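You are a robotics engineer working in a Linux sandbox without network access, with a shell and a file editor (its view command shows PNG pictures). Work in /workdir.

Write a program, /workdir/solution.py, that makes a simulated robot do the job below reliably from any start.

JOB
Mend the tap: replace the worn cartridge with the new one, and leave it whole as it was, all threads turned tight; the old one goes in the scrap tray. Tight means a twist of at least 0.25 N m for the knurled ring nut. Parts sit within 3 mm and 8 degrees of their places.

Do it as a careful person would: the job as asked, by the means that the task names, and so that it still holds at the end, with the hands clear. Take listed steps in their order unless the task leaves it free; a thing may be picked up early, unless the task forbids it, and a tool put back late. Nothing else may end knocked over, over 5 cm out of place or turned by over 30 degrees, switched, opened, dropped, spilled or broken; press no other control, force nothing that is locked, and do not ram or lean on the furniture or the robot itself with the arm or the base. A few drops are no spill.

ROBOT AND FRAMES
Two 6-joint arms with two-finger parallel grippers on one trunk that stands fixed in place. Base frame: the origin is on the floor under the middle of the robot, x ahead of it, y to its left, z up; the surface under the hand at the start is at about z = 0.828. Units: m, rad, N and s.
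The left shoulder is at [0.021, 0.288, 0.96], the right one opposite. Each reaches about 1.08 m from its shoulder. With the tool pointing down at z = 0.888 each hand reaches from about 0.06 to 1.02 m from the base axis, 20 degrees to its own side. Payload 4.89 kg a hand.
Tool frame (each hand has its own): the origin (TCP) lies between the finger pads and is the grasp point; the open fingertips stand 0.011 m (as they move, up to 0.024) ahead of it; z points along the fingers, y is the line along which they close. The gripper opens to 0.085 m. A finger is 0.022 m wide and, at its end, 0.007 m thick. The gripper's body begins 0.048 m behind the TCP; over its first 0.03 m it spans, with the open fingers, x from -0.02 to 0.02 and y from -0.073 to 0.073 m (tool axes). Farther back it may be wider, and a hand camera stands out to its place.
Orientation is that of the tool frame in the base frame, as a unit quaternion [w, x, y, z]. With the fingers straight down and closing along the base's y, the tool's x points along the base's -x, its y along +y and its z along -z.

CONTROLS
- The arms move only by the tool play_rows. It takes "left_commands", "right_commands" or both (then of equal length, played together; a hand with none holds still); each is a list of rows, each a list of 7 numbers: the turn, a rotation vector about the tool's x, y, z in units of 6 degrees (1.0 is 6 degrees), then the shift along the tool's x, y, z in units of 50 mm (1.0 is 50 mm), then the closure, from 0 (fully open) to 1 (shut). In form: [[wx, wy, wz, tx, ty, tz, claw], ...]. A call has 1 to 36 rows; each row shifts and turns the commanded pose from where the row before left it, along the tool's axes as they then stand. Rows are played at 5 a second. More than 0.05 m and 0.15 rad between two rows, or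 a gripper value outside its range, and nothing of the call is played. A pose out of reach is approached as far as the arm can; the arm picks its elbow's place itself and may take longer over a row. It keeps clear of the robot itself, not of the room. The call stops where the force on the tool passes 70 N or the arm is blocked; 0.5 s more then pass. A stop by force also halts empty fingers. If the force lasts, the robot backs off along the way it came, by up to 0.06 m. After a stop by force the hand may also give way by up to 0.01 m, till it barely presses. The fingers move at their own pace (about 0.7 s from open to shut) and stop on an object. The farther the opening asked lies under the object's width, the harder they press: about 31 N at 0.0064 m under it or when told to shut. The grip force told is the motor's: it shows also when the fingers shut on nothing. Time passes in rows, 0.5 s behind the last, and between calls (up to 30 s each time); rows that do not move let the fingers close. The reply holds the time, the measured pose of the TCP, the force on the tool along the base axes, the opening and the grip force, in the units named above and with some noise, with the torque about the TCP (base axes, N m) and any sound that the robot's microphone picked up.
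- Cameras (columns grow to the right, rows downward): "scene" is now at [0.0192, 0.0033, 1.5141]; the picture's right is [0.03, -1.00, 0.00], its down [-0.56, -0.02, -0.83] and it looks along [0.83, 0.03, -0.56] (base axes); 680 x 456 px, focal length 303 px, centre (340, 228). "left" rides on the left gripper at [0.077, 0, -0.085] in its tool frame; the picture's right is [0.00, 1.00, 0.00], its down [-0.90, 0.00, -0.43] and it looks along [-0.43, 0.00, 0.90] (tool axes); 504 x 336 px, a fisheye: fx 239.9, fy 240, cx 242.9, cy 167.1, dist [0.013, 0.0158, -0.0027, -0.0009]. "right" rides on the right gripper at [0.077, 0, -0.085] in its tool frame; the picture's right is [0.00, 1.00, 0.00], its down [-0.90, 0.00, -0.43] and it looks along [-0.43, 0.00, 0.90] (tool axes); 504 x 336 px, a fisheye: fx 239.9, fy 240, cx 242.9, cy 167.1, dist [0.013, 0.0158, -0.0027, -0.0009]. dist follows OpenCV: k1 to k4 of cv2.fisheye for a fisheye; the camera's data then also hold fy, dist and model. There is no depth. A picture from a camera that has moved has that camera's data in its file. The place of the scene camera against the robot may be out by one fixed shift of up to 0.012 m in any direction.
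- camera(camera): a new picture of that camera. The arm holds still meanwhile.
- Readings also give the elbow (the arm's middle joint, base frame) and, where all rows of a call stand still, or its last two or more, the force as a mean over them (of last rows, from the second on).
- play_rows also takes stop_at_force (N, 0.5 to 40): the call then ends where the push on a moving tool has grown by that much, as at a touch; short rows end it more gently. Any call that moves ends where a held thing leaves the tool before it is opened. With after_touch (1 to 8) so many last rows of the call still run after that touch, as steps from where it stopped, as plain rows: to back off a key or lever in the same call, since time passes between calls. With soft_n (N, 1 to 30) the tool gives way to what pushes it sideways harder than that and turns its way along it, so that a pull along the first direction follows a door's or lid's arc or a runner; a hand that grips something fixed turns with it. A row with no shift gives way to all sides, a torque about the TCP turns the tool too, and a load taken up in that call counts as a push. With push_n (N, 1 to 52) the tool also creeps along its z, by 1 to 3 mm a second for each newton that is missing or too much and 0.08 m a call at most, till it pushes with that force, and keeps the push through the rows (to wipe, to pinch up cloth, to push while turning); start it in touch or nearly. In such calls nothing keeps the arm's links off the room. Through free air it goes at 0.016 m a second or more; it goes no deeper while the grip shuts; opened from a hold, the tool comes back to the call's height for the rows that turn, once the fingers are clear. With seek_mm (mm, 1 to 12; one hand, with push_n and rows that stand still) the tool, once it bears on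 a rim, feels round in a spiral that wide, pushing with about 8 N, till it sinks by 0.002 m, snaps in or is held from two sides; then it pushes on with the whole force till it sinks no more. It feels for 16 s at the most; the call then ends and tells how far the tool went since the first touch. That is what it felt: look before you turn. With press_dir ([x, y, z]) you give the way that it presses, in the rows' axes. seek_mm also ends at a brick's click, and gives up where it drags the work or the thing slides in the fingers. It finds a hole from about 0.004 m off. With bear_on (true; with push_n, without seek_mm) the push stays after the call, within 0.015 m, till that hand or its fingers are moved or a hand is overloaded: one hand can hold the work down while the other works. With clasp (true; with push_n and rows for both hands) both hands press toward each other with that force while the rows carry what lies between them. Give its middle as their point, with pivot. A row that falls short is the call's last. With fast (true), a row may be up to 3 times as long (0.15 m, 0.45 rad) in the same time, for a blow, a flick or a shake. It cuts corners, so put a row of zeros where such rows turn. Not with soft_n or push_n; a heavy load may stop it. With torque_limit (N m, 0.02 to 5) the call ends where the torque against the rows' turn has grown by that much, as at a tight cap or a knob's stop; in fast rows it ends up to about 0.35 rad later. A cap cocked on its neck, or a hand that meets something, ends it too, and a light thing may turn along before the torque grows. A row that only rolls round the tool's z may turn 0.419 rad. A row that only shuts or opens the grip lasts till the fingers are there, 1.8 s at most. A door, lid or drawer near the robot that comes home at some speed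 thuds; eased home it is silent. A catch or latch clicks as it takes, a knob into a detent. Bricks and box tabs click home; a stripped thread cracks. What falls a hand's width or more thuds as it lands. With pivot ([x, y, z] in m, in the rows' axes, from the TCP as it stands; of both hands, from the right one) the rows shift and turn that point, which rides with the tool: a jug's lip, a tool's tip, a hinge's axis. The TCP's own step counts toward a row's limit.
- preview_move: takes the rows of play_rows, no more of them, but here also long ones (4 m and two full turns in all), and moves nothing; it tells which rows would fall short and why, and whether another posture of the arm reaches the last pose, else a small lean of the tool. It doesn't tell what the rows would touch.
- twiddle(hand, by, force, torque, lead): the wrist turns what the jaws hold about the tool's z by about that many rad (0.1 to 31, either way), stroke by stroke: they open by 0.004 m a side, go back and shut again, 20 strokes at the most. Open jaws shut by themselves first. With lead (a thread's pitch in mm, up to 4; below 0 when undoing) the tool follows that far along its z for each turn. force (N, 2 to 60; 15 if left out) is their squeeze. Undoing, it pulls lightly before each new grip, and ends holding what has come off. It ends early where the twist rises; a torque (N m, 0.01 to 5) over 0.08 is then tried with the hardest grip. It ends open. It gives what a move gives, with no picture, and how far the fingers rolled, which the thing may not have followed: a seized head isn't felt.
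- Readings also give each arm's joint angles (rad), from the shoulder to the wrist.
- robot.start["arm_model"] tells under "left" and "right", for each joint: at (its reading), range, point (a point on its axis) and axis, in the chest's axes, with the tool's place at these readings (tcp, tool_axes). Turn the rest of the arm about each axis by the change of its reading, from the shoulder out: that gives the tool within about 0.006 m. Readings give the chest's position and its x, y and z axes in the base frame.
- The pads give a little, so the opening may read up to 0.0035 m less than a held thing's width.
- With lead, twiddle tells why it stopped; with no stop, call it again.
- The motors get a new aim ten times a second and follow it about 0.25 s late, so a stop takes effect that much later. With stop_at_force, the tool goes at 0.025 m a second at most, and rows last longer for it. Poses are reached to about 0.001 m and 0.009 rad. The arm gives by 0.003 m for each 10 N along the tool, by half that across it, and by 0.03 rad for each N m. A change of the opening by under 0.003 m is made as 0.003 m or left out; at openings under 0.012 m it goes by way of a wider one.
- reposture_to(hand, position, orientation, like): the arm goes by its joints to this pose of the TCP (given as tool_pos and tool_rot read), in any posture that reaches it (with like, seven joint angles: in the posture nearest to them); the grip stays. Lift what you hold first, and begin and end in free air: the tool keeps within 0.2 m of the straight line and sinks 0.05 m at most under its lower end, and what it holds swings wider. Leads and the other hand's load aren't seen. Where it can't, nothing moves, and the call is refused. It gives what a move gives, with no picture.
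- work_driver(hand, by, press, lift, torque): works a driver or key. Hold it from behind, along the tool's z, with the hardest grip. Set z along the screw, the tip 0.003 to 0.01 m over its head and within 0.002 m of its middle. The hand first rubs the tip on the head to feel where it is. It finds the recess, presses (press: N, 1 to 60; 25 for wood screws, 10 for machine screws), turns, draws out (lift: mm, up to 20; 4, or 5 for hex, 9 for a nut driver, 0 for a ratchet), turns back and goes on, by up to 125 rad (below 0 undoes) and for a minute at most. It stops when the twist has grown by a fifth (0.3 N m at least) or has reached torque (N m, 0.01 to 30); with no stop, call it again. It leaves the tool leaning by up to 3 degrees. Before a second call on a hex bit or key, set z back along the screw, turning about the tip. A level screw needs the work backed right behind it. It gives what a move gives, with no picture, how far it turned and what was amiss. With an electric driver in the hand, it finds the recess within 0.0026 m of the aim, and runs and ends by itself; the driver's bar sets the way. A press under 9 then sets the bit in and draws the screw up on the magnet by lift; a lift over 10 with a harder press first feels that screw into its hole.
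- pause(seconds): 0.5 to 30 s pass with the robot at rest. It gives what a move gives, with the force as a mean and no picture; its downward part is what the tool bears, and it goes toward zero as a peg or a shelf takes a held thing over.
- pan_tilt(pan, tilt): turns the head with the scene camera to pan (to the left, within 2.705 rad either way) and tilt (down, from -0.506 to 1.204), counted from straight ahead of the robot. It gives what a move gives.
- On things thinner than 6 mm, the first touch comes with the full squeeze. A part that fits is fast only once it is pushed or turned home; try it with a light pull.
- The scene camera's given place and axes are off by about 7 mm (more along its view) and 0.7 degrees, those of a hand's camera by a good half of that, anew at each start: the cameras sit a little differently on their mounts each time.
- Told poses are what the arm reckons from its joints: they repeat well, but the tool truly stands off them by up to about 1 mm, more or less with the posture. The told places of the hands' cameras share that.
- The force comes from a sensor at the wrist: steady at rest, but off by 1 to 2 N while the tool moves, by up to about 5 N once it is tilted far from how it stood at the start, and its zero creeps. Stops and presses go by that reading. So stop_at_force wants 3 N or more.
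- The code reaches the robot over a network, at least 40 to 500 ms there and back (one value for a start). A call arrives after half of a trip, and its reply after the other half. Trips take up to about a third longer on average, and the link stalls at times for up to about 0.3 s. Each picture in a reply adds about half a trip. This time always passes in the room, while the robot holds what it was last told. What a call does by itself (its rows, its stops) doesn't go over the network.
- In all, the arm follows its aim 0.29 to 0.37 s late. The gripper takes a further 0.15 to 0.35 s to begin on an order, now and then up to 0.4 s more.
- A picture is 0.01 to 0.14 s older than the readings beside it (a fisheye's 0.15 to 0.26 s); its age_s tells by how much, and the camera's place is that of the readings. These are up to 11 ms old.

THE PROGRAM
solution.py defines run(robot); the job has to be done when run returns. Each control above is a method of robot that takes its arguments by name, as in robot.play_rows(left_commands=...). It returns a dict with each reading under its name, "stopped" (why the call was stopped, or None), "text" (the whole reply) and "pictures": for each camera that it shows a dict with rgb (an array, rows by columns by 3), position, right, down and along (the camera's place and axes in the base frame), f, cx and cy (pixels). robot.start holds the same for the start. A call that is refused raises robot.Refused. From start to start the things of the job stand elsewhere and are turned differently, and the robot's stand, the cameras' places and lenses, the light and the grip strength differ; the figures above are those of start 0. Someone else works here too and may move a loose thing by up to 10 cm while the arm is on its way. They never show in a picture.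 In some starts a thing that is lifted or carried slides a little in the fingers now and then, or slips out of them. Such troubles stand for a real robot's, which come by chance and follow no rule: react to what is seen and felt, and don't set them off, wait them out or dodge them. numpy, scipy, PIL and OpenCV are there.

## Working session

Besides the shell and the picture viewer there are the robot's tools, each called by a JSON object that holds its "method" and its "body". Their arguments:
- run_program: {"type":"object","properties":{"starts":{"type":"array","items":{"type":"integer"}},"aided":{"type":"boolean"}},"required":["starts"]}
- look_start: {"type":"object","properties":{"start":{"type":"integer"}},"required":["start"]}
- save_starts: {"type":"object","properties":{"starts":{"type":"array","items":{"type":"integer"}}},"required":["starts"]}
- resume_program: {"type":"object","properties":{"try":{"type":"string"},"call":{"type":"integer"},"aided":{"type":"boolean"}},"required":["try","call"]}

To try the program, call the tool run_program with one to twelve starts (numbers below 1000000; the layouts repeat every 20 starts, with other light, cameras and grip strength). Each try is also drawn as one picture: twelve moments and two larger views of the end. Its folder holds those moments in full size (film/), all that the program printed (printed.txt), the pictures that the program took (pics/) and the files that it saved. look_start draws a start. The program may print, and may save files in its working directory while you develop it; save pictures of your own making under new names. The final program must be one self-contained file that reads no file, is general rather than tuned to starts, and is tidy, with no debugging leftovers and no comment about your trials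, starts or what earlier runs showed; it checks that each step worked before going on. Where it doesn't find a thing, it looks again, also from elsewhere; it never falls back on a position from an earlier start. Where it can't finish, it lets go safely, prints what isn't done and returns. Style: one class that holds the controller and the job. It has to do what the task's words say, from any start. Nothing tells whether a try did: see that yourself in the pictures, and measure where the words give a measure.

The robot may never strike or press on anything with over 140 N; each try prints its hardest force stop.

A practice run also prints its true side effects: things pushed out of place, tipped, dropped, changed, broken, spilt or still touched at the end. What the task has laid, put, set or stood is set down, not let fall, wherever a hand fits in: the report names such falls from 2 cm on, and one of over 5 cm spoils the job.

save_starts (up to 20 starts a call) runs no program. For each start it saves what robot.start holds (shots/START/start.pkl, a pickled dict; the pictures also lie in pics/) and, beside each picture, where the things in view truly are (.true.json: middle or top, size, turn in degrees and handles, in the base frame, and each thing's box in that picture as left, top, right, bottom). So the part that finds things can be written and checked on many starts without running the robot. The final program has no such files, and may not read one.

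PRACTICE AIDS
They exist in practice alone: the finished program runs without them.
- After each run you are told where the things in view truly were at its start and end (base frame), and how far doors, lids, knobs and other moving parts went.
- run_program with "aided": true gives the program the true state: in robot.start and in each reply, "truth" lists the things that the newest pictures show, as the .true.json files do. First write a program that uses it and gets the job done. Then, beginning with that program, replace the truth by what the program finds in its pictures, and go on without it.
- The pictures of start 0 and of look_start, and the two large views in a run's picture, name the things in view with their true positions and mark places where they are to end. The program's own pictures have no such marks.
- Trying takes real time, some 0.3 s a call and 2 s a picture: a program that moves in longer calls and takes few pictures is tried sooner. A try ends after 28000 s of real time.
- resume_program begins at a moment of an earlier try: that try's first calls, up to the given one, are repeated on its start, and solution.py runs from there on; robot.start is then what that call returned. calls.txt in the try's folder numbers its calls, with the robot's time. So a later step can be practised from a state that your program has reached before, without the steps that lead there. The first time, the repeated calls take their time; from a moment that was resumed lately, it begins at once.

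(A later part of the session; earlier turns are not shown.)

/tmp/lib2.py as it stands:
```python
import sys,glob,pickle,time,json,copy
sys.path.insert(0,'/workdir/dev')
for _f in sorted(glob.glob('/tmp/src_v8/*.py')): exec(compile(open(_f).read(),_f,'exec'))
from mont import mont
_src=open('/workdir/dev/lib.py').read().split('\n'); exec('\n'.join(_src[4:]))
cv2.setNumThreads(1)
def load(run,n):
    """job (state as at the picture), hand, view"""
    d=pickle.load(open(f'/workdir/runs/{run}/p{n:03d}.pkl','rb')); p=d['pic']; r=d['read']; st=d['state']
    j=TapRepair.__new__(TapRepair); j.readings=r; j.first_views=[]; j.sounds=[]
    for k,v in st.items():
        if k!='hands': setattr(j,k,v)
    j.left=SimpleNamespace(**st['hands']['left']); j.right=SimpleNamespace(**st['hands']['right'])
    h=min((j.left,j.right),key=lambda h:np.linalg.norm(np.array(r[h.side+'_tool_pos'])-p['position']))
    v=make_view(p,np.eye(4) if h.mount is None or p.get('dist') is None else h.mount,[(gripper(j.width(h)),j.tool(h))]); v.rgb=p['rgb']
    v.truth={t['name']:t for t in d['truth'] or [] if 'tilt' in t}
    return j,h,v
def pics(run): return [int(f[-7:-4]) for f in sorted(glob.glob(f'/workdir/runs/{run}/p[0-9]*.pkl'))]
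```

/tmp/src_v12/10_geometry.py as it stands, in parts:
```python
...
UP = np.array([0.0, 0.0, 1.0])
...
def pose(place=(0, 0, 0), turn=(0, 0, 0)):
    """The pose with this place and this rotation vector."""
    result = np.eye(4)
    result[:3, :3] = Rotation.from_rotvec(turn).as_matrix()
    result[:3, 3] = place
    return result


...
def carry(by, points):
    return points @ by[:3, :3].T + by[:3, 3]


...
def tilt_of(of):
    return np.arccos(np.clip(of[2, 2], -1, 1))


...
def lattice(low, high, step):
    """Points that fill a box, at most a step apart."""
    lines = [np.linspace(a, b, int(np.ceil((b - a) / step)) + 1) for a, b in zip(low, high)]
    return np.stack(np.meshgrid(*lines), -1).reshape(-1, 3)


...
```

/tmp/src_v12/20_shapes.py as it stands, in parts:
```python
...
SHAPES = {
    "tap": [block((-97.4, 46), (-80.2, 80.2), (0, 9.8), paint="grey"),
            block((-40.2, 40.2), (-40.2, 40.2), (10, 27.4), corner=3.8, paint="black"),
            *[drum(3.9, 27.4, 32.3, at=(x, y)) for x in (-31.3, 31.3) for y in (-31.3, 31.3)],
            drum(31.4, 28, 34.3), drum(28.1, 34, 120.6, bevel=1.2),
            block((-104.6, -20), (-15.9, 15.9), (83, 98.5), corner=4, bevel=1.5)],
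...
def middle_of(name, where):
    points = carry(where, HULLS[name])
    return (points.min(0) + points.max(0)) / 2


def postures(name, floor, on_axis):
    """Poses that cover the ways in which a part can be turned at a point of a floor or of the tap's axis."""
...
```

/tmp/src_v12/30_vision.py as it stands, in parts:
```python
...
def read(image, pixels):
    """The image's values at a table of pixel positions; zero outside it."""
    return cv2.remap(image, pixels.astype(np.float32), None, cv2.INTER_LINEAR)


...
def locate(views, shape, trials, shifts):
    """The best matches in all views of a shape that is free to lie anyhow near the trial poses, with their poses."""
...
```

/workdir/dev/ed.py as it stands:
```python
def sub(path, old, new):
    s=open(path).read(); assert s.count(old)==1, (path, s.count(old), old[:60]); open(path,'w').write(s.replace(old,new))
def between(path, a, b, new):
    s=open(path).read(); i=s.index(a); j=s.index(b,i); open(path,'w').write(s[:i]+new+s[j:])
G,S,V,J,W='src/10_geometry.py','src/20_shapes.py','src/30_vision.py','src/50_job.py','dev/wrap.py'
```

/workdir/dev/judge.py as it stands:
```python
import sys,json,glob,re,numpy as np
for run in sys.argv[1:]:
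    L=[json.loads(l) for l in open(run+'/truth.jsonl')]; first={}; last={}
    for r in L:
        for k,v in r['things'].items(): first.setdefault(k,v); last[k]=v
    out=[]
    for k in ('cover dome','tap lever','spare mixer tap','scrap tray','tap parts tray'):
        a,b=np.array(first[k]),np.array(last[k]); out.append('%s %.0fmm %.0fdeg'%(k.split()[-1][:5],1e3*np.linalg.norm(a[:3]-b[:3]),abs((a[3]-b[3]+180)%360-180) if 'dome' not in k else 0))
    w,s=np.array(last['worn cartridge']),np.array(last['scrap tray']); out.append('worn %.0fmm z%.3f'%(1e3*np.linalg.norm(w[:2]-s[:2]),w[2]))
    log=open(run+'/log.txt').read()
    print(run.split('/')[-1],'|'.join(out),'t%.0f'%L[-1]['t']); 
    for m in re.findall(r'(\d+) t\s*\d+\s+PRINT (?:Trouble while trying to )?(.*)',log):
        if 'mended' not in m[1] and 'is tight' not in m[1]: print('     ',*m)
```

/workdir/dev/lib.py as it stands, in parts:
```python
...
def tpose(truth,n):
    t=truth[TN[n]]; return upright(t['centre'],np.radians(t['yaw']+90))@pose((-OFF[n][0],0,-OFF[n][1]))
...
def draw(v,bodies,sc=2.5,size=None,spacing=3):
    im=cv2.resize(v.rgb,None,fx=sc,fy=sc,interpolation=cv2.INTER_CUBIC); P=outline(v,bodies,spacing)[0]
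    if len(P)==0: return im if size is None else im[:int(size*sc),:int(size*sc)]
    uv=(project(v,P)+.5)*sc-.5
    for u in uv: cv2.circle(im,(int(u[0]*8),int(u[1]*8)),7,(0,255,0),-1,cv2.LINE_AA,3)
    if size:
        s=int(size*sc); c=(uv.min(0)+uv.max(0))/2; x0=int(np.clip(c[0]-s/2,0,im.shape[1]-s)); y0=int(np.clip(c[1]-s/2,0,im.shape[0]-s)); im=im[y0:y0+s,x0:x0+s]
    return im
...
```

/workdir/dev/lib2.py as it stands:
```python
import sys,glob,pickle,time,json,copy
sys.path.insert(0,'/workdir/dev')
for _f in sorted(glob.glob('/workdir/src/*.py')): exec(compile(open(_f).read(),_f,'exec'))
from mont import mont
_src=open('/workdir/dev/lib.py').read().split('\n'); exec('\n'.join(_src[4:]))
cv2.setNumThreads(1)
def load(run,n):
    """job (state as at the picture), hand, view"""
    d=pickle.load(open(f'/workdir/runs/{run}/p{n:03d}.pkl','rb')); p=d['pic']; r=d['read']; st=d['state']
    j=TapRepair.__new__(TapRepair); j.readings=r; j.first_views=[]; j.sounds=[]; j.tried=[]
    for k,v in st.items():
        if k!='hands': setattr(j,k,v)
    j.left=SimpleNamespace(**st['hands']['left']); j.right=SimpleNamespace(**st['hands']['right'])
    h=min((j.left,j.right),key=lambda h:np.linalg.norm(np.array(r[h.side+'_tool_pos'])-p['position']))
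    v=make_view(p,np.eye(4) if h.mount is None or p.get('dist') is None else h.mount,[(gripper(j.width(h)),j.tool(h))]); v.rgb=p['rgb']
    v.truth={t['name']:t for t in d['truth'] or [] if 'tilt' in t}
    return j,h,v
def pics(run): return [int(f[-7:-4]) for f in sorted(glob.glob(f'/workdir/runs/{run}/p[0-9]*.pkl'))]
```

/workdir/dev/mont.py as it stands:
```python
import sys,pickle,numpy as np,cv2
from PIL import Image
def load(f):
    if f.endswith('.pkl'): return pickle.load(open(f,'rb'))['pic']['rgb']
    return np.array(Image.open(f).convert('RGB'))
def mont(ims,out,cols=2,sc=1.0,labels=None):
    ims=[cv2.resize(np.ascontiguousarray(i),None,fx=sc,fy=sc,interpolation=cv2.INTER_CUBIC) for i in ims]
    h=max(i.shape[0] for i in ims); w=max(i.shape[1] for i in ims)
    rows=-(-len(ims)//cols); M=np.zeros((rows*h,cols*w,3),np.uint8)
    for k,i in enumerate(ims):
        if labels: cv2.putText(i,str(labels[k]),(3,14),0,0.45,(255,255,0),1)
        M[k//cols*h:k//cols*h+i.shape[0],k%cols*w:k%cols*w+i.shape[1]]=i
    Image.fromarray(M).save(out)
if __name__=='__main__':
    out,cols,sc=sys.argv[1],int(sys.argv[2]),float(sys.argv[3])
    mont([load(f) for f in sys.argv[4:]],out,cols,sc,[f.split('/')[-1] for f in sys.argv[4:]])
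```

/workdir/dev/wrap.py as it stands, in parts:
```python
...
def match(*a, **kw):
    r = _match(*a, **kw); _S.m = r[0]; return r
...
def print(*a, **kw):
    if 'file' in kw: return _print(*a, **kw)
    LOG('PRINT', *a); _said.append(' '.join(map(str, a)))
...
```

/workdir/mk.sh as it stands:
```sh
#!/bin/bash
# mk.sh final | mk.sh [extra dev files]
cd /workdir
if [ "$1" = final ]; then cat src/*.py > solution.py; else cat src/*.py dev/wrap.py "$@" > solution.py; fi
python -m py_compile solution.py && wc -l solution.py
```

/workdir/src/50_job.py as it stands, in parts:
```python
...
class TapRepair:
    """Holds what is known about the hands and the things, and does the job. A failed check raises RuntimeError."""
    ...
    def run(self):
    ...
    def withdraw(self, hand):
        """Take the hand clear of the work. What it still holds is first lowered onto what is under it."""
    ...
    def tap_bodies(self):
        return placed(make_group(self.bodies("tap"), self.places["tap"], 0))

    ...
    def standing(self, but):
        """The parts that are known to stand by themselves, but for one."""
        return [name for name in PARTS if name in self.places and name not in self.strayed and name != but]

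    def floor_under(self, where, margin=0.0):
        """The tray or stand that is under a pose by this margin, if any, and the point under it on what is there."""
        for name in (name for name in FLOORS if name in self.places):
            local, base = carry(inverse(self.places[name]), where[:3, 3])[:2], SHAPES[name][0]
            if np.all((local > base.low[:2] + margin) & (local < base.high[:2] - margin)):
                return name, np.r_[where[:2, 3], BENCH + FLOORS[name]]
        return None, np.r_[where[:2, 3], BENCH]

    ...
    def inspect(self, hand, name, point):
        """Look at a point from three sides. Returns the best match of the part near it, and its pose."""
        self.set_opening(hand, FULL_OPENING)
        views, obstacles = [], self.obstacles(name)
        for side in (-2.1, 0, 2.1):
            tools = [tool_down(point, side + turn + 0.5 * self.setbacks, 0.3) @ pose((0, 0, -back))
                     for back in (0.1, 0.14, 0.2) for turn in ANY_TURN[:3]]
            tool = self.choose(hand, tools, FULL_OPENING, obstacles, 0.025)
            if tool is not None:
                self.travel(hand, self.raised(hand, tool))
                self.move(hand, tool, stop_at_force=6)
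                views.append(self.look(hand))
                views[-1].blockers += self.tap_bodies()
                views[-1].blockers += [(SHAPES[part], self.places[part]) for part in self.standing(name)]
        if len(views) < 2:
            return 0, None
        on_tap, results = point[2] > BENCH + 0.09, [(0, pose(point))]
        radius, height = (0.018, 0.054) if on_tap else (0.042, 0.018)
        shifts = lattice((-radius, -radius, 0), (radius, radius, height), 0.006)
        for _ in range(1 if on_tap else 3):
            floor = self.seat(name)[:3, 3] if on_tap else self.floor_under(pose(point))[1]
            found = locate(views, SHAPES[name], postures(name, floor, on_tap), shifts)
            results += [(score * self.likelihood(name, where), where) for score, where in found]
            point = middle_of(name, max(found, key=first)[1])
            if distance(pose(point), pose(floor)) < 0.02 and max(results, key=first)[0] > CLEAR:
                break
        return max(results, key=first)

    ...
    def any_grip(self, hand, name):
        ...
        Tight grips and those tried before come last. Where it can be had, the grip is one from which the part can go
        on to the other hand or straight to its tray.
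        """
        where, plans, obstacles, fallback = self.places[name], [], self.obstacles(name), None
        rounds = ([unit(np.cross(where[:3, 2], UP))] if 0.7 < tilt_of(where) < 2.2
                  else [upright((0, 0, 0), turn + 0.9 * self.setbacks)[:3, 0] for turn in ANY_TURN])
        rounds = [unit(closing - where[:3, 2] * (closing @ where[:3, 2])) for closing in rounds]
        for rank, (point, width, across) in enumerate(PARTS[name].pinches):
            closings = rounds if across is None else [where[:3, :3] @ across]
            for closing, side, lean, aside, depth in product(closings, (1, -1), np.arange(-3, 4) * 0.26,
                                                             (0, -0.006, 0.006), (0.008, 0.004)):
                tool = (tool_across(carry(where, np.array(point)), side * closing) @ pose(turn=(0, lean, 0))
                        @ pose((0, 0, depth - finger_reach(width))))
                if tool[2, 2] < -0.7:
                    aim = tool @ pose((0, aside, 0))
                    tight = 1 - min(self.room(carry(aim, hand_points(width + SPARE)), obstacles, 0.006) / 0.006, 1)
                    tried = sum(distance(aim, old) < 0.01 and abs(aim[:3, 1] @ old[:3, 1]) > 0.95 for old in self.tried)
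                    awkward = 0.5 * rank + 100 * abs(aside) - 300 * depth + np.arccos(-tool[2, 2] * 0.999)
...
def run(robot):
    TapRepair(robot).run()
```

```bash
cd /workdir && export OMP_NUM_THREADS=1 OPENBLAS_NUM_THREADS=1 && cat > /tmp/e.py <<'E'
exec(open('dev/ed.py').read())
sub(J,'''            closings = rounds if across is None else [where[:3, :3] @ across]
''','''            closings = [way for way in (rounds if across is None else [where[:3, :3] @ across]) if abs(way[2]) < 0.72]
''')
E
python /tmp/e.py; python dev/t13.py 1 200 > /tmp/a1.txt & python dev/t13.py 2 200 > /tmp/a2.txt; wait; cat /tmp/a1.txt /tmp/a2.txt | sed 's/np.str_//g' | sort -k2,3 | cut -c1-620 | awk 'NR<70 || /^\[/'
```

```text
[((('dome'), 'direct'), 3), ((('dome'), 'usual'), 183), ((('lever'), 'NONE'), 9), ((('lever'), 'direct'), 144), ((('lever'), 'meet'), 5), ((('lever'), 'usual'), 300), ((('new cartridge'), 'direct'), 8), ((('new cartridge'), 'usual'), 324), ((('nut'), 'direct'), 4), ((('nut'), 'usual'), 216), ((('worn cartridge'), 'berth'), 4), ((('worn cartridge'), 'usual'), 385)]
[((('dome'), 'direct'), 6), ((('dome'), 'usual'), 121), ((('lever'), 'NONE'), 5), ((('lever'), 'direct'), 113), ((('lever'), 'meet'), 5), ((('lever'), 'usual'), 225), ((('new cartridge'), 'direct'), 5), ((('new cartridge'), 'usual'), 217), ((('nut'), 'direct'), 4), ((('nut'), 'usual'), 163), ((('worn cartridge'), 'berth'), 12), ((('worn cartridge'), 'usual'), 243)]
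046_start220 dome direct w56 lean 15 [-65.09  51.42  10.  ] 3s
046_start225 dome direct w56 lean 45 [-77.79  42.93  10.  ] 3s
046_start231 dome direct w56 lean 30 [-68.32  48.33  10.  ] 4s
046_start231 dome direct w56 lean 45 [-81.05  41.73  10.  ] 4s
047_start235 dome direct w56 lean 30 [-82.47  30.04  10.  ] 3s
047_start238 dome direct w56 lean 30 [-90.93  12.96  10.  ] 3s
047_start239 dome direct w56 lean 15 [ 3.66 69.52 10.  ] 3s
047_start242 dome direct w56 lean 45 [-70.68 -34.11  10.  ] 4s
047_start242 dome direct w56 lean 45 [-78.34  30.38  10.  ] 4s
046_start225 lever NONE  [-61.71  31.25  10.  ] 1s
046_start225 lever NONE  [-62.2   21.51  10.  ] 1s
046_start226 lever NONE  [ 46.58 213.71   4.  ] 1s
046_start227 lever NONE  [-79.51  40.37  10.  ] 1s
046_start228 lever NONE  [13.71 66.27 10.  ] 1s
046_start228 lever NONE  [155.89  18.2    0.  ] 2s
046_start229 lever NONE  [-67.28  42.53  10.  ] 1s
047_start232 lever NONE  [-13.17 -61.45  10.  ] 1s
047_start235 lever NONE  [-143.21  206.37    4.  ] 1s
047_start238 lever NONE  [-75.17  -4.32  10.  ] 1s
047_start239 lever NONE  [-62.04  10.06  10.  ] 1s
047_start240 lever NONE  [-77.99  36.57  10.  ] 1s
047_start240 lever NONE  [-97.61 209.94   4.  ] 1s
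047_start243 lever NONE  [-69.76  46.01  10.  ] 1s
046_start220 lever direct w18 lean 0 [-107.07  323.71    4.  ] 1s
046_start220 lever direct w18 lean 0 [-115.12  121.28    0.  ] 1s
046_start220 lever direct w18 lean 0 [-97.1  217.38   4.  ] 1s
046_start220 lever direct w18 lean 30 [  2.32 245.14   4.  ] 1s
046_start220 lever direct w18 lean 30 [ -6.91 195.56   4.  ] 1s
046_start220 lever direct w18 lean 30 [-43.77 254.85   4.  ] 1s
046_start220 lever direct w18 lean 30 [-62.88  52.63  10.  ] 1s
046_start220 lever direct w18 lean 30 [-73.15 314.64   4.  ] 1s
046_start220 lever direct w18 lean 30 [-78.3   30.57  10.  ] 1s
046_start220 lever direct w18 lean 30 [38.27 71.42 10.  ] 1s
046_start220 lever direct w18 lean nan [-108.85  218.95    4.  ] 1s
046_start220 lever direct w18 lean nan [-122.61  225.2     4.  ] 1s
046_start220 lever direct w18 lean nan [-19.81 100.66   0.  ] 1s
046_start220 lever direct w18 lean nan [-26.4  339.35   4.  ] 1s
046_start220 lever direct w18 lean nan [-49.5  258.47   4.  ] 1s
046_start220 lever direct w18 lean nan [-62.99  78.88  10.  ] 1s
046_start220 lever direct w42 lean 0 [-16.4  198.98   4.  ] 1s
046_start220 lever direct w42 lean 15 [-64.99  12.05  10.  ] 1s
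046_start221 lever direct w18 lean 0 [106.37 260.44   4.  ] 1s
046_start221 lever direct w18 lean 45 [-66.82  62.12  10.  ] 1s
046_start221 lever direct w18 lean 45 [41.89 63.96 10.  ] 1s
046_start221 lever direct w18 lean nan [ 14.67 267.43   4.  ] 1s
046_start221 lever direct w18 lean nan [-135.39   50.3     0.  ] 1s
046_start221 lever direct w18 lean nan [-78.12 -45.84  10.  ] 1s
046_start222 lever direct w18 lean 0 [-110.08  137.48    4.  ] 1s
046_start222 lever direct w18 lean 0 [-116.02  301.27    4.  ] 0s
046_start222 lever direct w18 lean 0 [-157.31  249.07    4.  ] 1s
046_start222 lever direct w18 lean 0 [-169.28  252.92    4.  ] 1s
046_start222 lever direct w18 lean 0 [-36.81 107.52   0.  ] 1s
046_start222 lever direct w18 lean 0 [-65.32  41.19  10.  ] 1s
046_start222 lever direct w18 lean 0 [-79.57 295.93   4.  ] 0s
046_start222 lever direct w18 lean 15 [ 10.24 -79.35  10.  ] 1s
046_start222 lever direct w18 lean nan [-121.94  286.69    4.  ] 1s
046_start222 lever direct w18 lean nan [-15.77 109.31   0.  ] 1s
046_start222 lever direct w18 lean nan [-31.35 102.14   0.  ] 1s
046_start222 lever direct w18 lean nan [-53.19 213.62   4.  ] 1s
046_start222 lever direct w42 lean 0 [-113.09  204.51    4.  ] 1s
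046_start222 lever direct w42 lean nan [-55.48  71.69  10.  ] 1s
046_start223 lever direct w18 lean 0 [-105.66  270.41    4.  ] 1s
046_start223 lever direct w18 lean 0 [-116.79  259.48    4.  ] 1s
046_start223 lever direct w18 lean 0 [-123.74  257.8     4.  ] 1s
046_start223 lever direct w18 lean 0 [-135.07  162.99    4.  ] 1s
046_start223 lever direct w18 lean 0 [-38.93 -62.42  10.  ] 1s
046_start223 lever direct w18 lean 0 [-71.45 315.49   4.  ] 1s/workdir/dev/t13.py:26: RuntimeWarning: invalid value encountered in arccos
  info='w%.0f lean %.0f'%(width/MM,np.degrees(np.arccos(-tool[2,2])))
/workdir/dev/t13.py:26: RuntimeWarning: invalid value encountered in arccos
  info='w%.0f lean %.0f'%(width/MM,np.degrees(np.arccos(-tool[2,2])))
```

```bash
cd /workdir && python - <<'E'
import pickle
st=pickle.load(open('runs/047_start233/p001.pkl','rb'))['state']
print(type(st['hands']['left']['model']))
open('dev/res.py','w').write('''
_MODEL = %r
_init = TapRepair.__init__
def _init2(self, robot):
    robot.start = dict(robot.start, arm_model=_MODEL)
    _init(self, robot)
TapRepair.__init__ = _init2
def MAIN(job):
    job.stack.remove('lever')
    job.withdraw(job.left)
    survey = job.survey
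    def s2():
        survey(); job.places['lever'] = pose((0.59, 0.10, 0.9)); job.strayed.add('lever')
    job.survey = s2
    job.run()
''' % {k:v['model'] for k,v in st['hands'].items()})
E
./mk.sh dev/res.py
```

```text
<class 'dict'>
1600 solution.py
```

{"method": "resume_program", "body": {"try": "048_start2013", "call": 107, "aided": true}}

```text
start 2013: the program ran to its end; ended at 1400 s after 513 calls; force stops 0; side effects: none; picture: runs/049_start2013/film.png
truly, at the start (base frame, m): spare mixer tap middle [0.525, -0.046, 0.895], turned -88.0 degrees; new cartridge middle [0.606, 0.16, 0.868], turned -132.0 degrees; cover dome middle [0.556, -0.045, 0.964], turned -88.0 degrees; tap lever middle [0.524, -0.046, 0.999], turned -88.0 degrees; scrap tray top [0.578, -0.284, 0.832], turned -101.0 degrees; scrap tray middle [0.578, -0.284, 0.843], turned -101.0 degrees; tap parts tray middle [0.56, 0.258, 0.834], turned -93.0 degrees; rechargeable battery middle [0.73, -0.25, 0.853], turned -80.0 degrees; reading glasses middle [0.76, 0.05, 0.849], turned -78.0 degrees; battery tester test button middle [0.746, -0.334, 0.851], slid to -0.0 (shut 0.0, open 0.003); rechargeable battery middle [0.75, -0.215, 0.853], turned -80.0 degrees
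truly, at the end (base frame, m): spare mixer tap middle [0.526, -0.046, 0.895], turned -88.0 degrees; cover dome middle [0.556, -0.045, 0.964], turned -89.0 degrees; tap lever middle [0.524, -0.046, 0.999], turned -87.0 degrees; worn cartridge middle [0.579, -0.282, 0.868], turned -101.0 degrees; scrap tray top [0.578, -0.284, 0.832], turned -101.0 degrees; mixer tap leaflet middle [0.561, 0.729, 0.961], turned -87.0 degrees
truly, parts that move: battery tester test button slides from 0 (shut) to 3 (open) mm: -0 at the start, -0 to -0 on the way, -0 at the end; ultraviolet box lid turns from 0 (shut) to 100 (open) degrees: -0 at the start, -0 to -0 on the way, -0 at the end; ultraviolet box start button slides from 0 (shut) to 3 (open) mm: -0 at the start, -0 to -0 on the way, -0 at the end; top right bench drawer slides from 0 (shut) to 380 (open) mm: 0 at the start, 0 to 0 on the way, 0 at the end; wax warmer heat dial turns from 0 (shut) to 180 (open) degrees: 0 at the start, 0 to 0 on the way, 0 at the end; top centre bench drawer slides from 0 (shut) to 380 (open) mm: 0 at the start, 0 to 0 on the way, 0 at the end; ultrasonic cleaner start button slides from 0 (shut) to 3 (open) mm: -0 at the start, -0 to -0 on the way, -0 at the end; top left bench drawer slides from 0 (shut) to 380 (open) mm: 0 at the start, 0 to 0 on the way, 0 at the end
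t 1399.9 calls 513 cpu 261 troubles 3 The tap is mended.
```

```bash
cd /workdir && python dev/judge.py runs/049_*; awk '/recover left lever/{f=1} /recover left dome/{exit} f' runs/049_start2013/log.txt | grep -v " \. [lr] [0-9]* at" | cut -c1-200 | head -90
```

```text
049_start2013 dome 0mm 0deg|lever 217mm 134deg|tap 1mm 0deg|tray 0mm 0deg|tray 0mm 0deg|worn 2mm z0.868 t1400
      169 take off the lever: the left hand fell short of its aim
      190 take off the lever: the lever cannot be gripped where it stands
      283 take off the ring nut: the left hand fell short of its aim
 57 t355  > recover left lever
 57 t355   > find left lever
 60 t367     . l 3 stop_a=6 at [572.3 124.8 938.6] F [-0.1  0.   0.6] Tz -0.01 w85.3  
 65 t379     . l 3 stop_a=6 at [528.3  99.7 938.8] F [-0.2 -0.4 -0.2] Tz 0.02 w85.3  
 70 t391     . l 3 stop_a=6 at [583.3  85.4 938.5] F [-0.3  0.4  0.9] Tz -0.01 w85.3  
 72 t392    = inspect left lever at [557.4 100.  843. ] q0.41 err [-53.5  32.4  -4.2] yaw 26.1 tilt 174.4/0 cpu45
 84 t445     . l 3 stop_a=6 at [464.6 481.3 943.4] F [-0.4 -0.8  0.6] Tz -0.02 w85.3  
 89 t456     . l 3 stop_a=6 at [419.3 455.4 943.8] F [-0.3 -0.1  0. ] Tz 0.01 w85.3  
 94 t468     . l 3 stop_a=6 at [464.1 430.1 943.1] F [-0.3 -0.6  0.5] Tz -0.04 w85.3  
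 96 t469    = inspect left lever at [449.1 455.5 848. ] q0.19 err [-116.1  312.6    5.4] yaw -141.9 tilt 152.3/0 cpu44
100 t513     . l 3 stop_a=6 at [455.7 425.4 943. ] F [-0.7 -0.8  0.1] Tz 0.01 w85.3  
105 t524     . l 3 stop_a=6 at [411.4 399.7 943.6] F [ 0.5 -0.5  0. ] Tz 0.01 w85.3  
110 t536     . l 3 stop_a=6 at [456.2 374.2 943.3] F [-0.7 -0.2 -0.5] Tz -0.06 w85.3  
112 t537    = inspect left lever at [441.1 399.5 848. ] q0.19 err [-150.4  248.7    2.6] yaw -61.2 tilt 101.7/0 cpu49
116 t581     . l 3 stop_a=6 at [448.3 352.9 942.7] F [-1.1 -0.2  0.6] Tz 0.03 w85.3  
121 t593     . l 3 stop_a=6 at [403.7 327.3 943.2] F [-0.1 -0.4  0.1] Tz 0.02 w85.3  
126 t604     . l 3 stop_a=6 at [448.7 302.3 944. ] F [-0.2 -0.3  0.4] Tz -0.03 w85.3  
128 t605    = inspect left lever at [433.1 327.5 848. ] q0.18 err [-143.1  246.6   35.2] yaw -147.9 tilt 93.2/0 cpu47
152 t675     . l 1 stop_a=6 at [ 539.   -18.9 1092.8] F [ 0.  -0.6 -0.5] Tz -0.06 w85.3  
156 t681     . l 1 stop_a=6 at [ 495.   -44.7 1093.6] F [ 0.5  0.3 -0.5] Tz -0.02 w85.3  
160 t687     . l 1 stop_a=6 at [ 539.6  -69.9 1092.7] F [-0.5 -0.6  0.3] Tz -0.07 w85.3  
162 t688    = inspect left lever at [524.5 -44.5 998. ] q0.35 err [ -90.3 -126.4  119. ] yaw 39.7 tilt 169.8/0 cpu12
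162 t688   > any_grip left lever
167 t708   . l 2 stop_a=8 at [587.9 103.2 876.1] F [-0.8 -0.5  0.1] Tz -0.04 w57.1 the force on the tool changed by a 
168 t710   . l 1 stop_a=8 at [587.3 104.  870. ] F [-1.1 -0.4  0.2] Tz -0.02 w57.7 the force on the tool changed by a 
169 t711   . l 1 stop_a=8 at [587.4 103.8 870. ] F [-0.9 -0.2  1.9] Tz -0.03 w57.7 the force on the tool changed by a 
169 t711   !! the left hand fell short of its aim
169 t711  PRINT Trouble while trying to take off the lever: the left hand fell short of its aim
170 t714  . l 2 stop_a=18 at [587.1 103.8 924.5] F [ 0.2 -0.3 -0.8] Tz -0.05 w57.1  
170 t714  > recover left lever
170 t714   > find left lever
174 t726     . l 3 stop_a=6 at [539.3 136.6 938.5] F [-0.4 -0.2  0.3] Tz 0.03 w85.3  
179 t737     . l 3 stop_a=6 at [527.3  96.5 938.8] F [ 0.4 -0.1 -0.2] Tz 0.01 w85.3  
184 t748     . l 3 stop_a=6 at [579.7  95.5 938.1] F [-0.6  0.1  0.5] Tz -0.05 w85.3  
186 t750    = inspect left lever at [553.8 111.3 843. ] q0.64 err [0.9 1.  0.1] yaw 0.3 tilt 18.3/19 cpu33
186 t750  > pick_up left lever
190 t784   = measure lever True q0.74 err [0.4 0.4 0.1] yaw -1.4 tilt 18.3/19 cpu0
190 t784   !! the lever cannot be gripped where it stands
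190 t784  PRINT Trouble while trying to take off the lever: the lever cannot be gripped where it stands
191 t787  . l 2 stop_a=18 at [580.  101.5 992.5] F [-1.2 -0.2  0.2] Tz -0.09 w57.1  
191 t787  > recover left lever
191 t787   > any_grip left lever
197 t796   . l 2 stop_a=8 at [611.6  79.6 861. ] F [-0.7 -0.3  0.2] Tz -0.01 w33.1  
199 t799   . l 5 stop_a=20 at [611.4  79.9 872.6] F [-0.3 -0.6 -1.8] Tz -0.04 w18.0  
200 t801   . l 2 stop_a=10 at [611.5  78.8 897.2] F [ 0.  -0.3 -2.5] Tz -0.04 w18.0  
201 t802   . l 2 stop_a=10 at [611.8  79.8 921. ] F [-0.5 -0.8 -1.8] Tz -0.04 w18.0  
201 t802   > stand_up lever
203 t803    = measure_grip left lever q0.73 grip [-48.1   0.1  26.4] [18. -0.] err [-0.4  0.7  0.8] yaw -0.3 tilt 17.7/19 PRIOR [-0.3  0.7 -0.3] yaw -0.4 tilt 17.7/19 cpu0
204 t805    > put_down left
209 t816     = measure_grip left lever q0.54 grip [-48.1   0.5  28.3] [18.  -0.2] err [ 0.7 -0.7  0.7] yaw -0.0 tilt 18.3/17 PRIOR [ 0.6 -0.6  2.5] yaw -0.5 tilt 18.4/17 cpu0
209 t816     = measure parts tray True q0.83 err [ 2.5 -0.6  0.5] yaw -0.4 tilt 0.0/0 cpu0
214 t826     . l 19 stop_a=3.5 at [521.8 304.2 875.4] F [ 0.4 -0.3  0. ] Tz 0.02 w18.0 the force on the tool changed by a 
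219 t831     = measure lever True q0.75 err [ 0.9 -0.1  0.5] yaw -0.4 tilt 0.0/0 cpu0
220 t834  . l 2 stop_a=18 at [514.4 294.2 998.3] F [ 0.   0.  -0.6] Tz -0.04 w33.9  
```

```bash
cd /workdir && export OMP_NUM_THREADS=1 OPENBLAS_NUM_THREADS=1; awk '$1>=268 && $1<=300' runs/049_start2013/log.txt | cut -c1-200 | head -50; cat > dev/t14.py <<'E'
exec(open('/workdir/dev/lib2.py').read())
L=[load('049_start2013',k) for k in (62,67,72)]
j,h,_=L[-1]; vs=[x[2] for x in L]
for v in vs: v.blockers+=j.tap_bodies()+[(SHAPES[p],j.places[p]) for p in j.standing('lever')]
print(vs[-1].truth['tap lever'])
point=np.array([.5574,.1,.843]); sh=lattice((-.042,-.042,0),(.042,.042,.018),.006)
for it in range(3):
    floor=j.floor_under(pose(point))[1]
    f=sorted(locate(vs,SHAPES['lever'],postures('lever',floor,False),sh),key=first,reverse=True)
    print(floor,[('%.2f'%s,int(np.degrees(tilt_of(w)))) for s,w in f[:5]],middle_of('lever',f[0][1]),carry(f[0][1],.015*UP))
    point=middle_of('lever',f[0][1])
T=tpose(vs[-1].truth,'lever'); print([match(v,[(SHAPES['lever'],T)],balanced=True) for v in vs])
mont([draw(v,[(SHAPES['lever'],f[0][1])],2.5,200) for v in vs],'view/a.png',3)
E
python dev/t14.py
```

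```text
269 t949    . l 36 torque=0.7 at [556.7 -45.4 979. ] F [-3.2 -7.8 -0.5] Tz -0.05 w49.6  
271 t959    . l 36 at [558.2 -42.3 978. ] F [-0.6 -0.6 -0.5] Tz -0.01 w65.5  
272 t960    . l 1 at [558.1 -44.2 979.1] F [-0.8  0.4 -0.5] Tz -0.01 w65.5  
273 t961    . l 1 at [556.9 -43.9 979.3] F [-1.1  0.2 -0.9] Tz -0.02 w65.5  
275 t971    . l 36 torque=0.7 at [556.7 -44.8 980.4] F [-0.9 -6.7  1.1] Tz -0.02 w49.6  
277 t977    . l 18 at [557.6 -42.2 979.3] F [-0.6 -0.6 -0.2] Tz -0.02 w65.5  
278 t978    . l 1 at [557.2 -44.4 979.1] F [-0.7 -0.3 -0.4] Tz -0.02 w65.5  
280 t982   . l 5 stop_a=8 at [556.7 -44.7 989.8] F [-4.  -2.9 -3.2] Tz -0.01 w48.7  
281 t984   . l 2 stop_a=10 at [556.7 -44.8 989.7] F [-3.9 -1.7  1.2] Tz 0.01 w48.7 the force on the tool changed by a 
282 t985   . l 2 stop_a=10 at [556.7 -44.8 989.7] F [-1.  -0.8  0. ] Tz 0.0 w48.7 the force on the tool changed by a 
283 t986   . l 2 stop_a=10 at [556.7 -44.8 989.7] F [-0.8 -1.  -0.3] Tz 0.01 w48.7 the force on the tool changed by a 
283 t986   !! the left hand fell short of its aim
283 t986  PRINT Trouble while trying to take off the ring nut: the left hand fell short of its aim
284 t989  . l 2 stop_a=18 at [ 557.6  -43.6 1042. ] F [-0.7 -0.3 -1.3] Tz -0.03 w48.7  
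284 t989  > put_down left
285 t990   . l 1 at [ 557.3  -44.7 1051.9] F [-1.1 -0.2 -1.2] Tz -0.02 w48.7  
286 t992   . l 5 at [ 543.9   36.7 1052.7] F [-0.7 -0.8 -0.8] Tz -0.02 w48.7  
287 t994   . l 6 at [543.3  36.5 946.4] F [-0.3 -0.6 -1.1] Tz -0.02 w48.7  
288 t996   . l 8 at [520.1 175.1 946.2] F [-0.1 -0.6 -0.6] Tz -0.01 w48.7  
290 t997   = measure_grip left nut q0.56 grip [-0.3  1.2 31.7] [ 0.2 -0.4] err [1.  0.3 0.4] yaw -104.2 tilt 0.2/0 PRIOR [ 0.8  0.2 10.5] yaw -104.2 tilt 0.2/0 cpu0
290 t997   = measure parts tray True q0.79 err [ 3.3 -0.6  0.5] yaw -0.8 tilt 0.0/0 cpu0
291 t998   . l 1 at [519.9 174.2 954.3] F [-0.7 -0.1 -1.2] Tz -0.03 w48.7  
292 t1000   . l 6 at [520.5 174.6 889.3] F [-0.3  0.  -0.6] Tz -0.01 w48.7  
293 t1003   . l 18 stop_a=3.5 at [520.4 174.5 864.4] F [-0.6 -0.5  0.4] Tz -0.01 w48.7 the force on the tool changed by a 
295 t1006   . l 5 at [520.5 174.4 904.5] F [-0.8 -0.2 -0.3] Tz -0.01 w64.7  
296 t1007   . l 1 at [520.2 174.7 934.4] F [-0.5  0.  -0.7] Tz -0.03 w64.7  
298 t1008   = measure nut True q0.79 err [ 1. -0.  0.] yaw -104.1 tilt 0.0/0 cpu0
298 t1008  > recover left nut
298 t1008  > pick_up left nut
300 t1011   . l 3 at [ 520.4  174.4 1052.3] F [-1.2 -0.1 -0.7] Tz -0.05 w64.7  
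{'name': 'tap lever', 'centre': [0.608, 0.082, 0.845], 'size': [0.042, 0.107, 0.035], 'yaw': 47.0, 'tilt': 0, 'foot_top_z': [0.828, 0.863]}
[0.56 0.1  0.83] [('0.40', 173), ('0.40', 175), ('0.38', 6), ('0.29', 2), ('0.28', 161)] [0.55 0.11 0.84] [0.59 0.11 0.84]
[0.55 0.11 0.83] [('0.41', 175), ('0.40', 171), ('0.40', 175), ('0.37', 6), ('0.34', 4)] [0.55 0.11 0.84] [0.59 0.1  0.84]
[0.55 0.11 0.83] [('0.41', 172), ('0.40', 175), ('0.40', 175), ('0.34', 4), ('0.30', 164)] [0.55 0.11 0.84] [0.58 0.1  0.84]
[array([0.51]), array([0.54]), array([0.61])]
```

View /workdir/view/a.png

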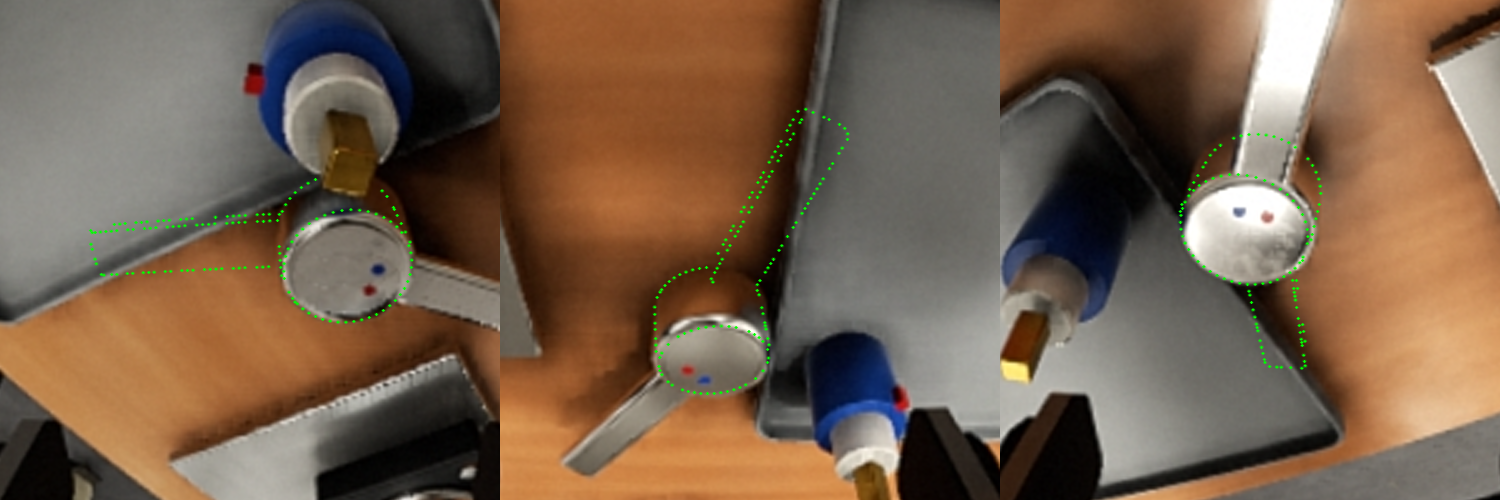

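```bash
cd /workdir && export OMP_NUM_THREADS=1 OPENBLAS_NUM_THREADS=1 && cat > /tmp/e.py <<'E'
exec(open('dev/ed.py').read())
sub(J,'''            point = middle_of(name, max(found, key=first)[1])
''','''            point = carry(max(found, key=first)[1], 0.015 * UP)     # its round body, from which the rest may point anywhere
''')
sub(J,'''            point = carry(max(found, key=first)[1], 0.015 * UP)     # its round body, from which the rest may point anywhere
''','''            point = carry(max(found, key=first)[1], 0.015 * UP)     # search again all round the part's round body
''')
E
python /tmp/e.py; (timeout 550 python dev/i1.py . 049_start2013 047_start232 047_start237 047_start241 > /tmp/b1.txt 2>&1 &  timeout 550 python dev/i1.py . 046_start220 046_start221 046_start223 046_start229 044_start210 044_start214 044_start215 > /tmp/b2.txt 2>&1; wait); cat /tmp/b1.txt /tmp/b2.txt
```

```text
049_start2013 72 lever     old 0.41 new 0.59 TRUE  e1 tilt 1/0 3 33s
049_start2013 96 lever     old 0.19 new 0.25 false e321 tilt 79/0 3 59s
049_start2013 112 lever     old 0.19 new 0.20 false e288 tilt 77/0 3 58s
049_start2013 128 lever     old 0.18 new 0.19 false e286 tilt 109/0 3 60s
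049_start2013 162 lever tap old 0.35 new 0.35 false e196 tilt 170/0 3 15s
049_start2013 186 lever     old 0.64 new 0.64 TRUE  e1 tilt 18/19 3 41s
047_start232 240 nut     old 0.63 new 0.63 TRUE  e1 tilt 1/0 3 12s
047_start237 187 worn cartridge tap old 0.55 new 0.55 TRUE  e2 tilt 1/0 3 4s
047_start241 242 nut     old 0.74 new 0.74 TRUE  e0 tilt 1/0 3 11s
046_start220 245 nut     old 0.79 new 0.79 TRUE  e1 tilt 0/0 3 4s
046_start221 86 lever     old 0.18 new 0.52 TRUE  e2 tilt 87/90 3 48s
046_start221 106 lever     old 0.51 new 0.51 TRUE  e0 tilt 86/90 3 21s
046_start221 260 worn cartridge     old 0.53 new 0.53 TRUE  e3 tilt 0/0 3 13s
046_start223 236 nut     old 0.82 new 0.82 TRUE  e0 tilt 0/0 3 12s
046_start229 257 nut     old 0.71 new 0.71 TRUE  e1 tilt 0/0 3 11s
044_start210 160 nut tap old 0.56 new 0.56 TRUE  e0 tilt 1/0 3 4s
044_start214 197 worn cartridge tap old 0.57 new 0.57 TRUE  e2 tilt 0/0 3 4s
044_start214 285 nut     old 0.81 new 0.81 TRUE  e0 tilt 0/0 3 6s
044_start215 200 worn cartridge     old 0.31 new 0.32 TRUE  e1 tilt 1/0 3 14s
044_start215 220 worn cartridge     old 0.50 new 0.50 TRUE  e1 tilt 1/0 3 17s
```

```bash
cd /workdir && ls runs/048_start2019/pics/*.png | tail -14 | tr '\n' ' '; grep -n pause runs/048_start2019/calls.txt; python dev/mont.py view/a.png 3 1.0 $(ls runs/048_start2019/pics/*left.png | tail -9)
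```

```text
runs/048_start2019/pics/330_left.png runs/048_start2019/pics/368_left.png runs/048_start2019/pics/376_left.png runs/048_start2019/pics/387_left.png runs/048_start2019/pics/397_left.png runs/048_start2019/pics/403_left.png runs/048_start2019/pics/420_left.png runs/048_start2019/pics/425_left.png runs/048_start2019/pics/430_left.png runs/048_start2019/pics/437_left.png runs/048_start2019/pics/448_left.png runs/048_start2019/pics/453_left.png runs/048_start2019/pics/464_left.png runs/048_start2019/pics/470_right.png 138:138 311.3 s pause
364:364 775.0 s pause
```

View /workdir/view/a.png

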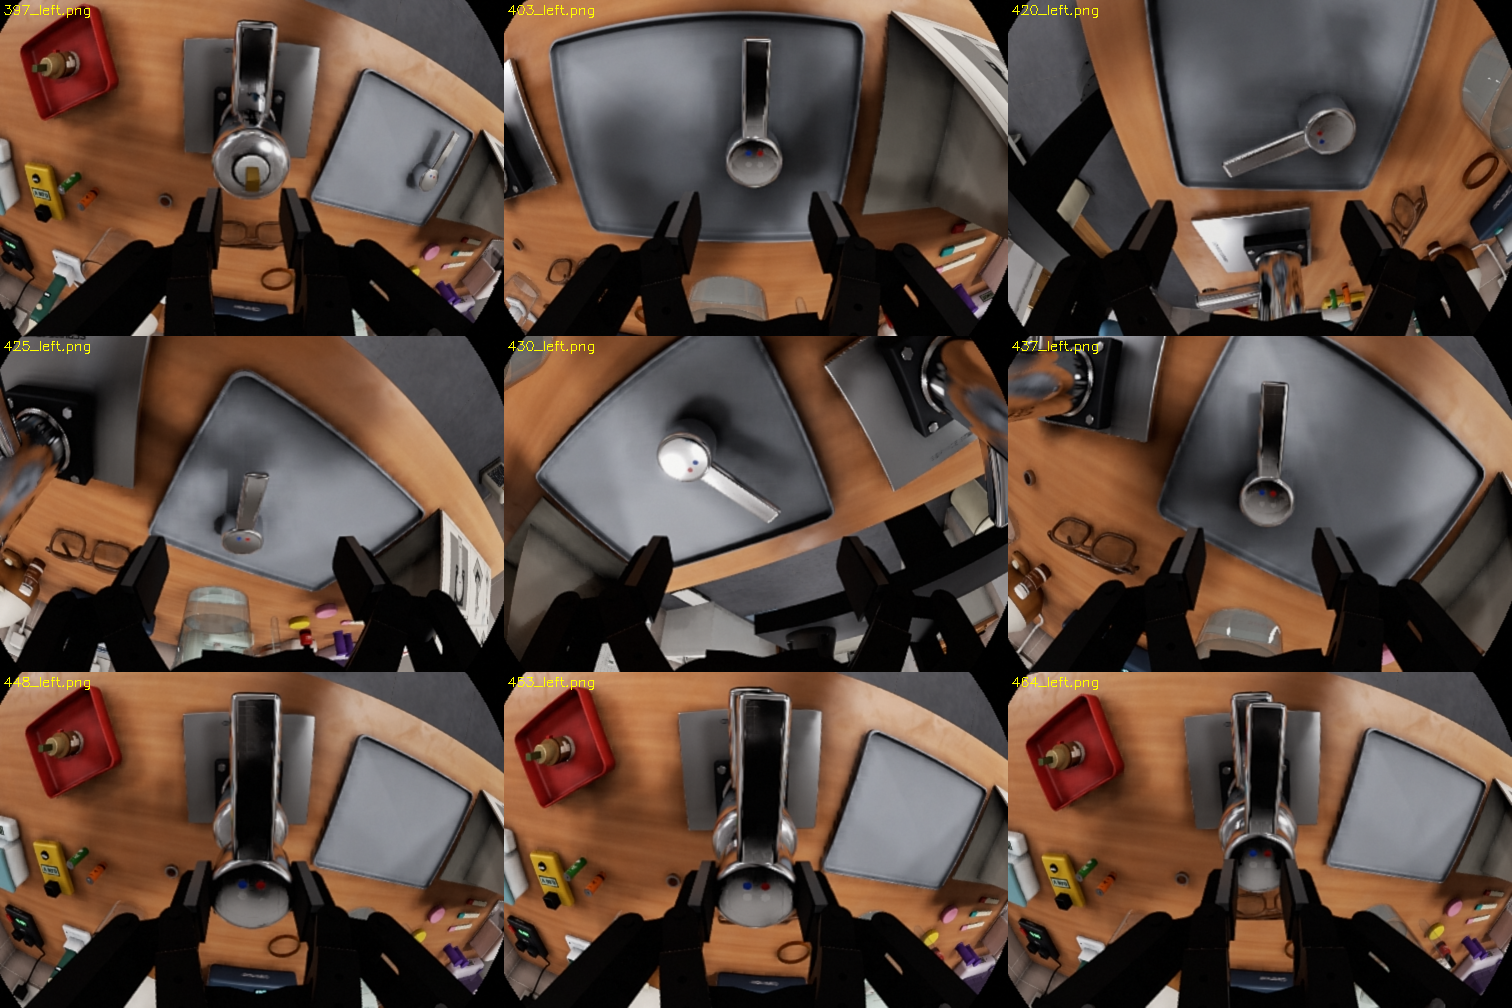

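```bash
cd /workdir; ls; ls runs | tail -8; wc -l src/*; cat mk.sh; cp -r src /tmp/src_v13
```

```text
__pycache__
dev
mk.sh
pics
runs
shots
solution.py
src
start0
view
048_start2013
048_start2014
048_start2015
048_start2016
048_start2017
048_start2018
048_start2019
049_start2013
  110 src/10_geometry.py
  135 src/20_shapes.py
  269 src/30_vision.py
   41 src/40_arm.py
  944 src/50_job.py
 1499 total
#!/bin/bash
# mk.sh final | mk.sh [extra dev files]
cd /workdir
if [ "$1" = final ]; then cat src/*.py > solution.py; else cat src/*.py dev/wrap.py "$@" > solution.py; fi
python -m py_compile solution.py && wc -l solution.py
```

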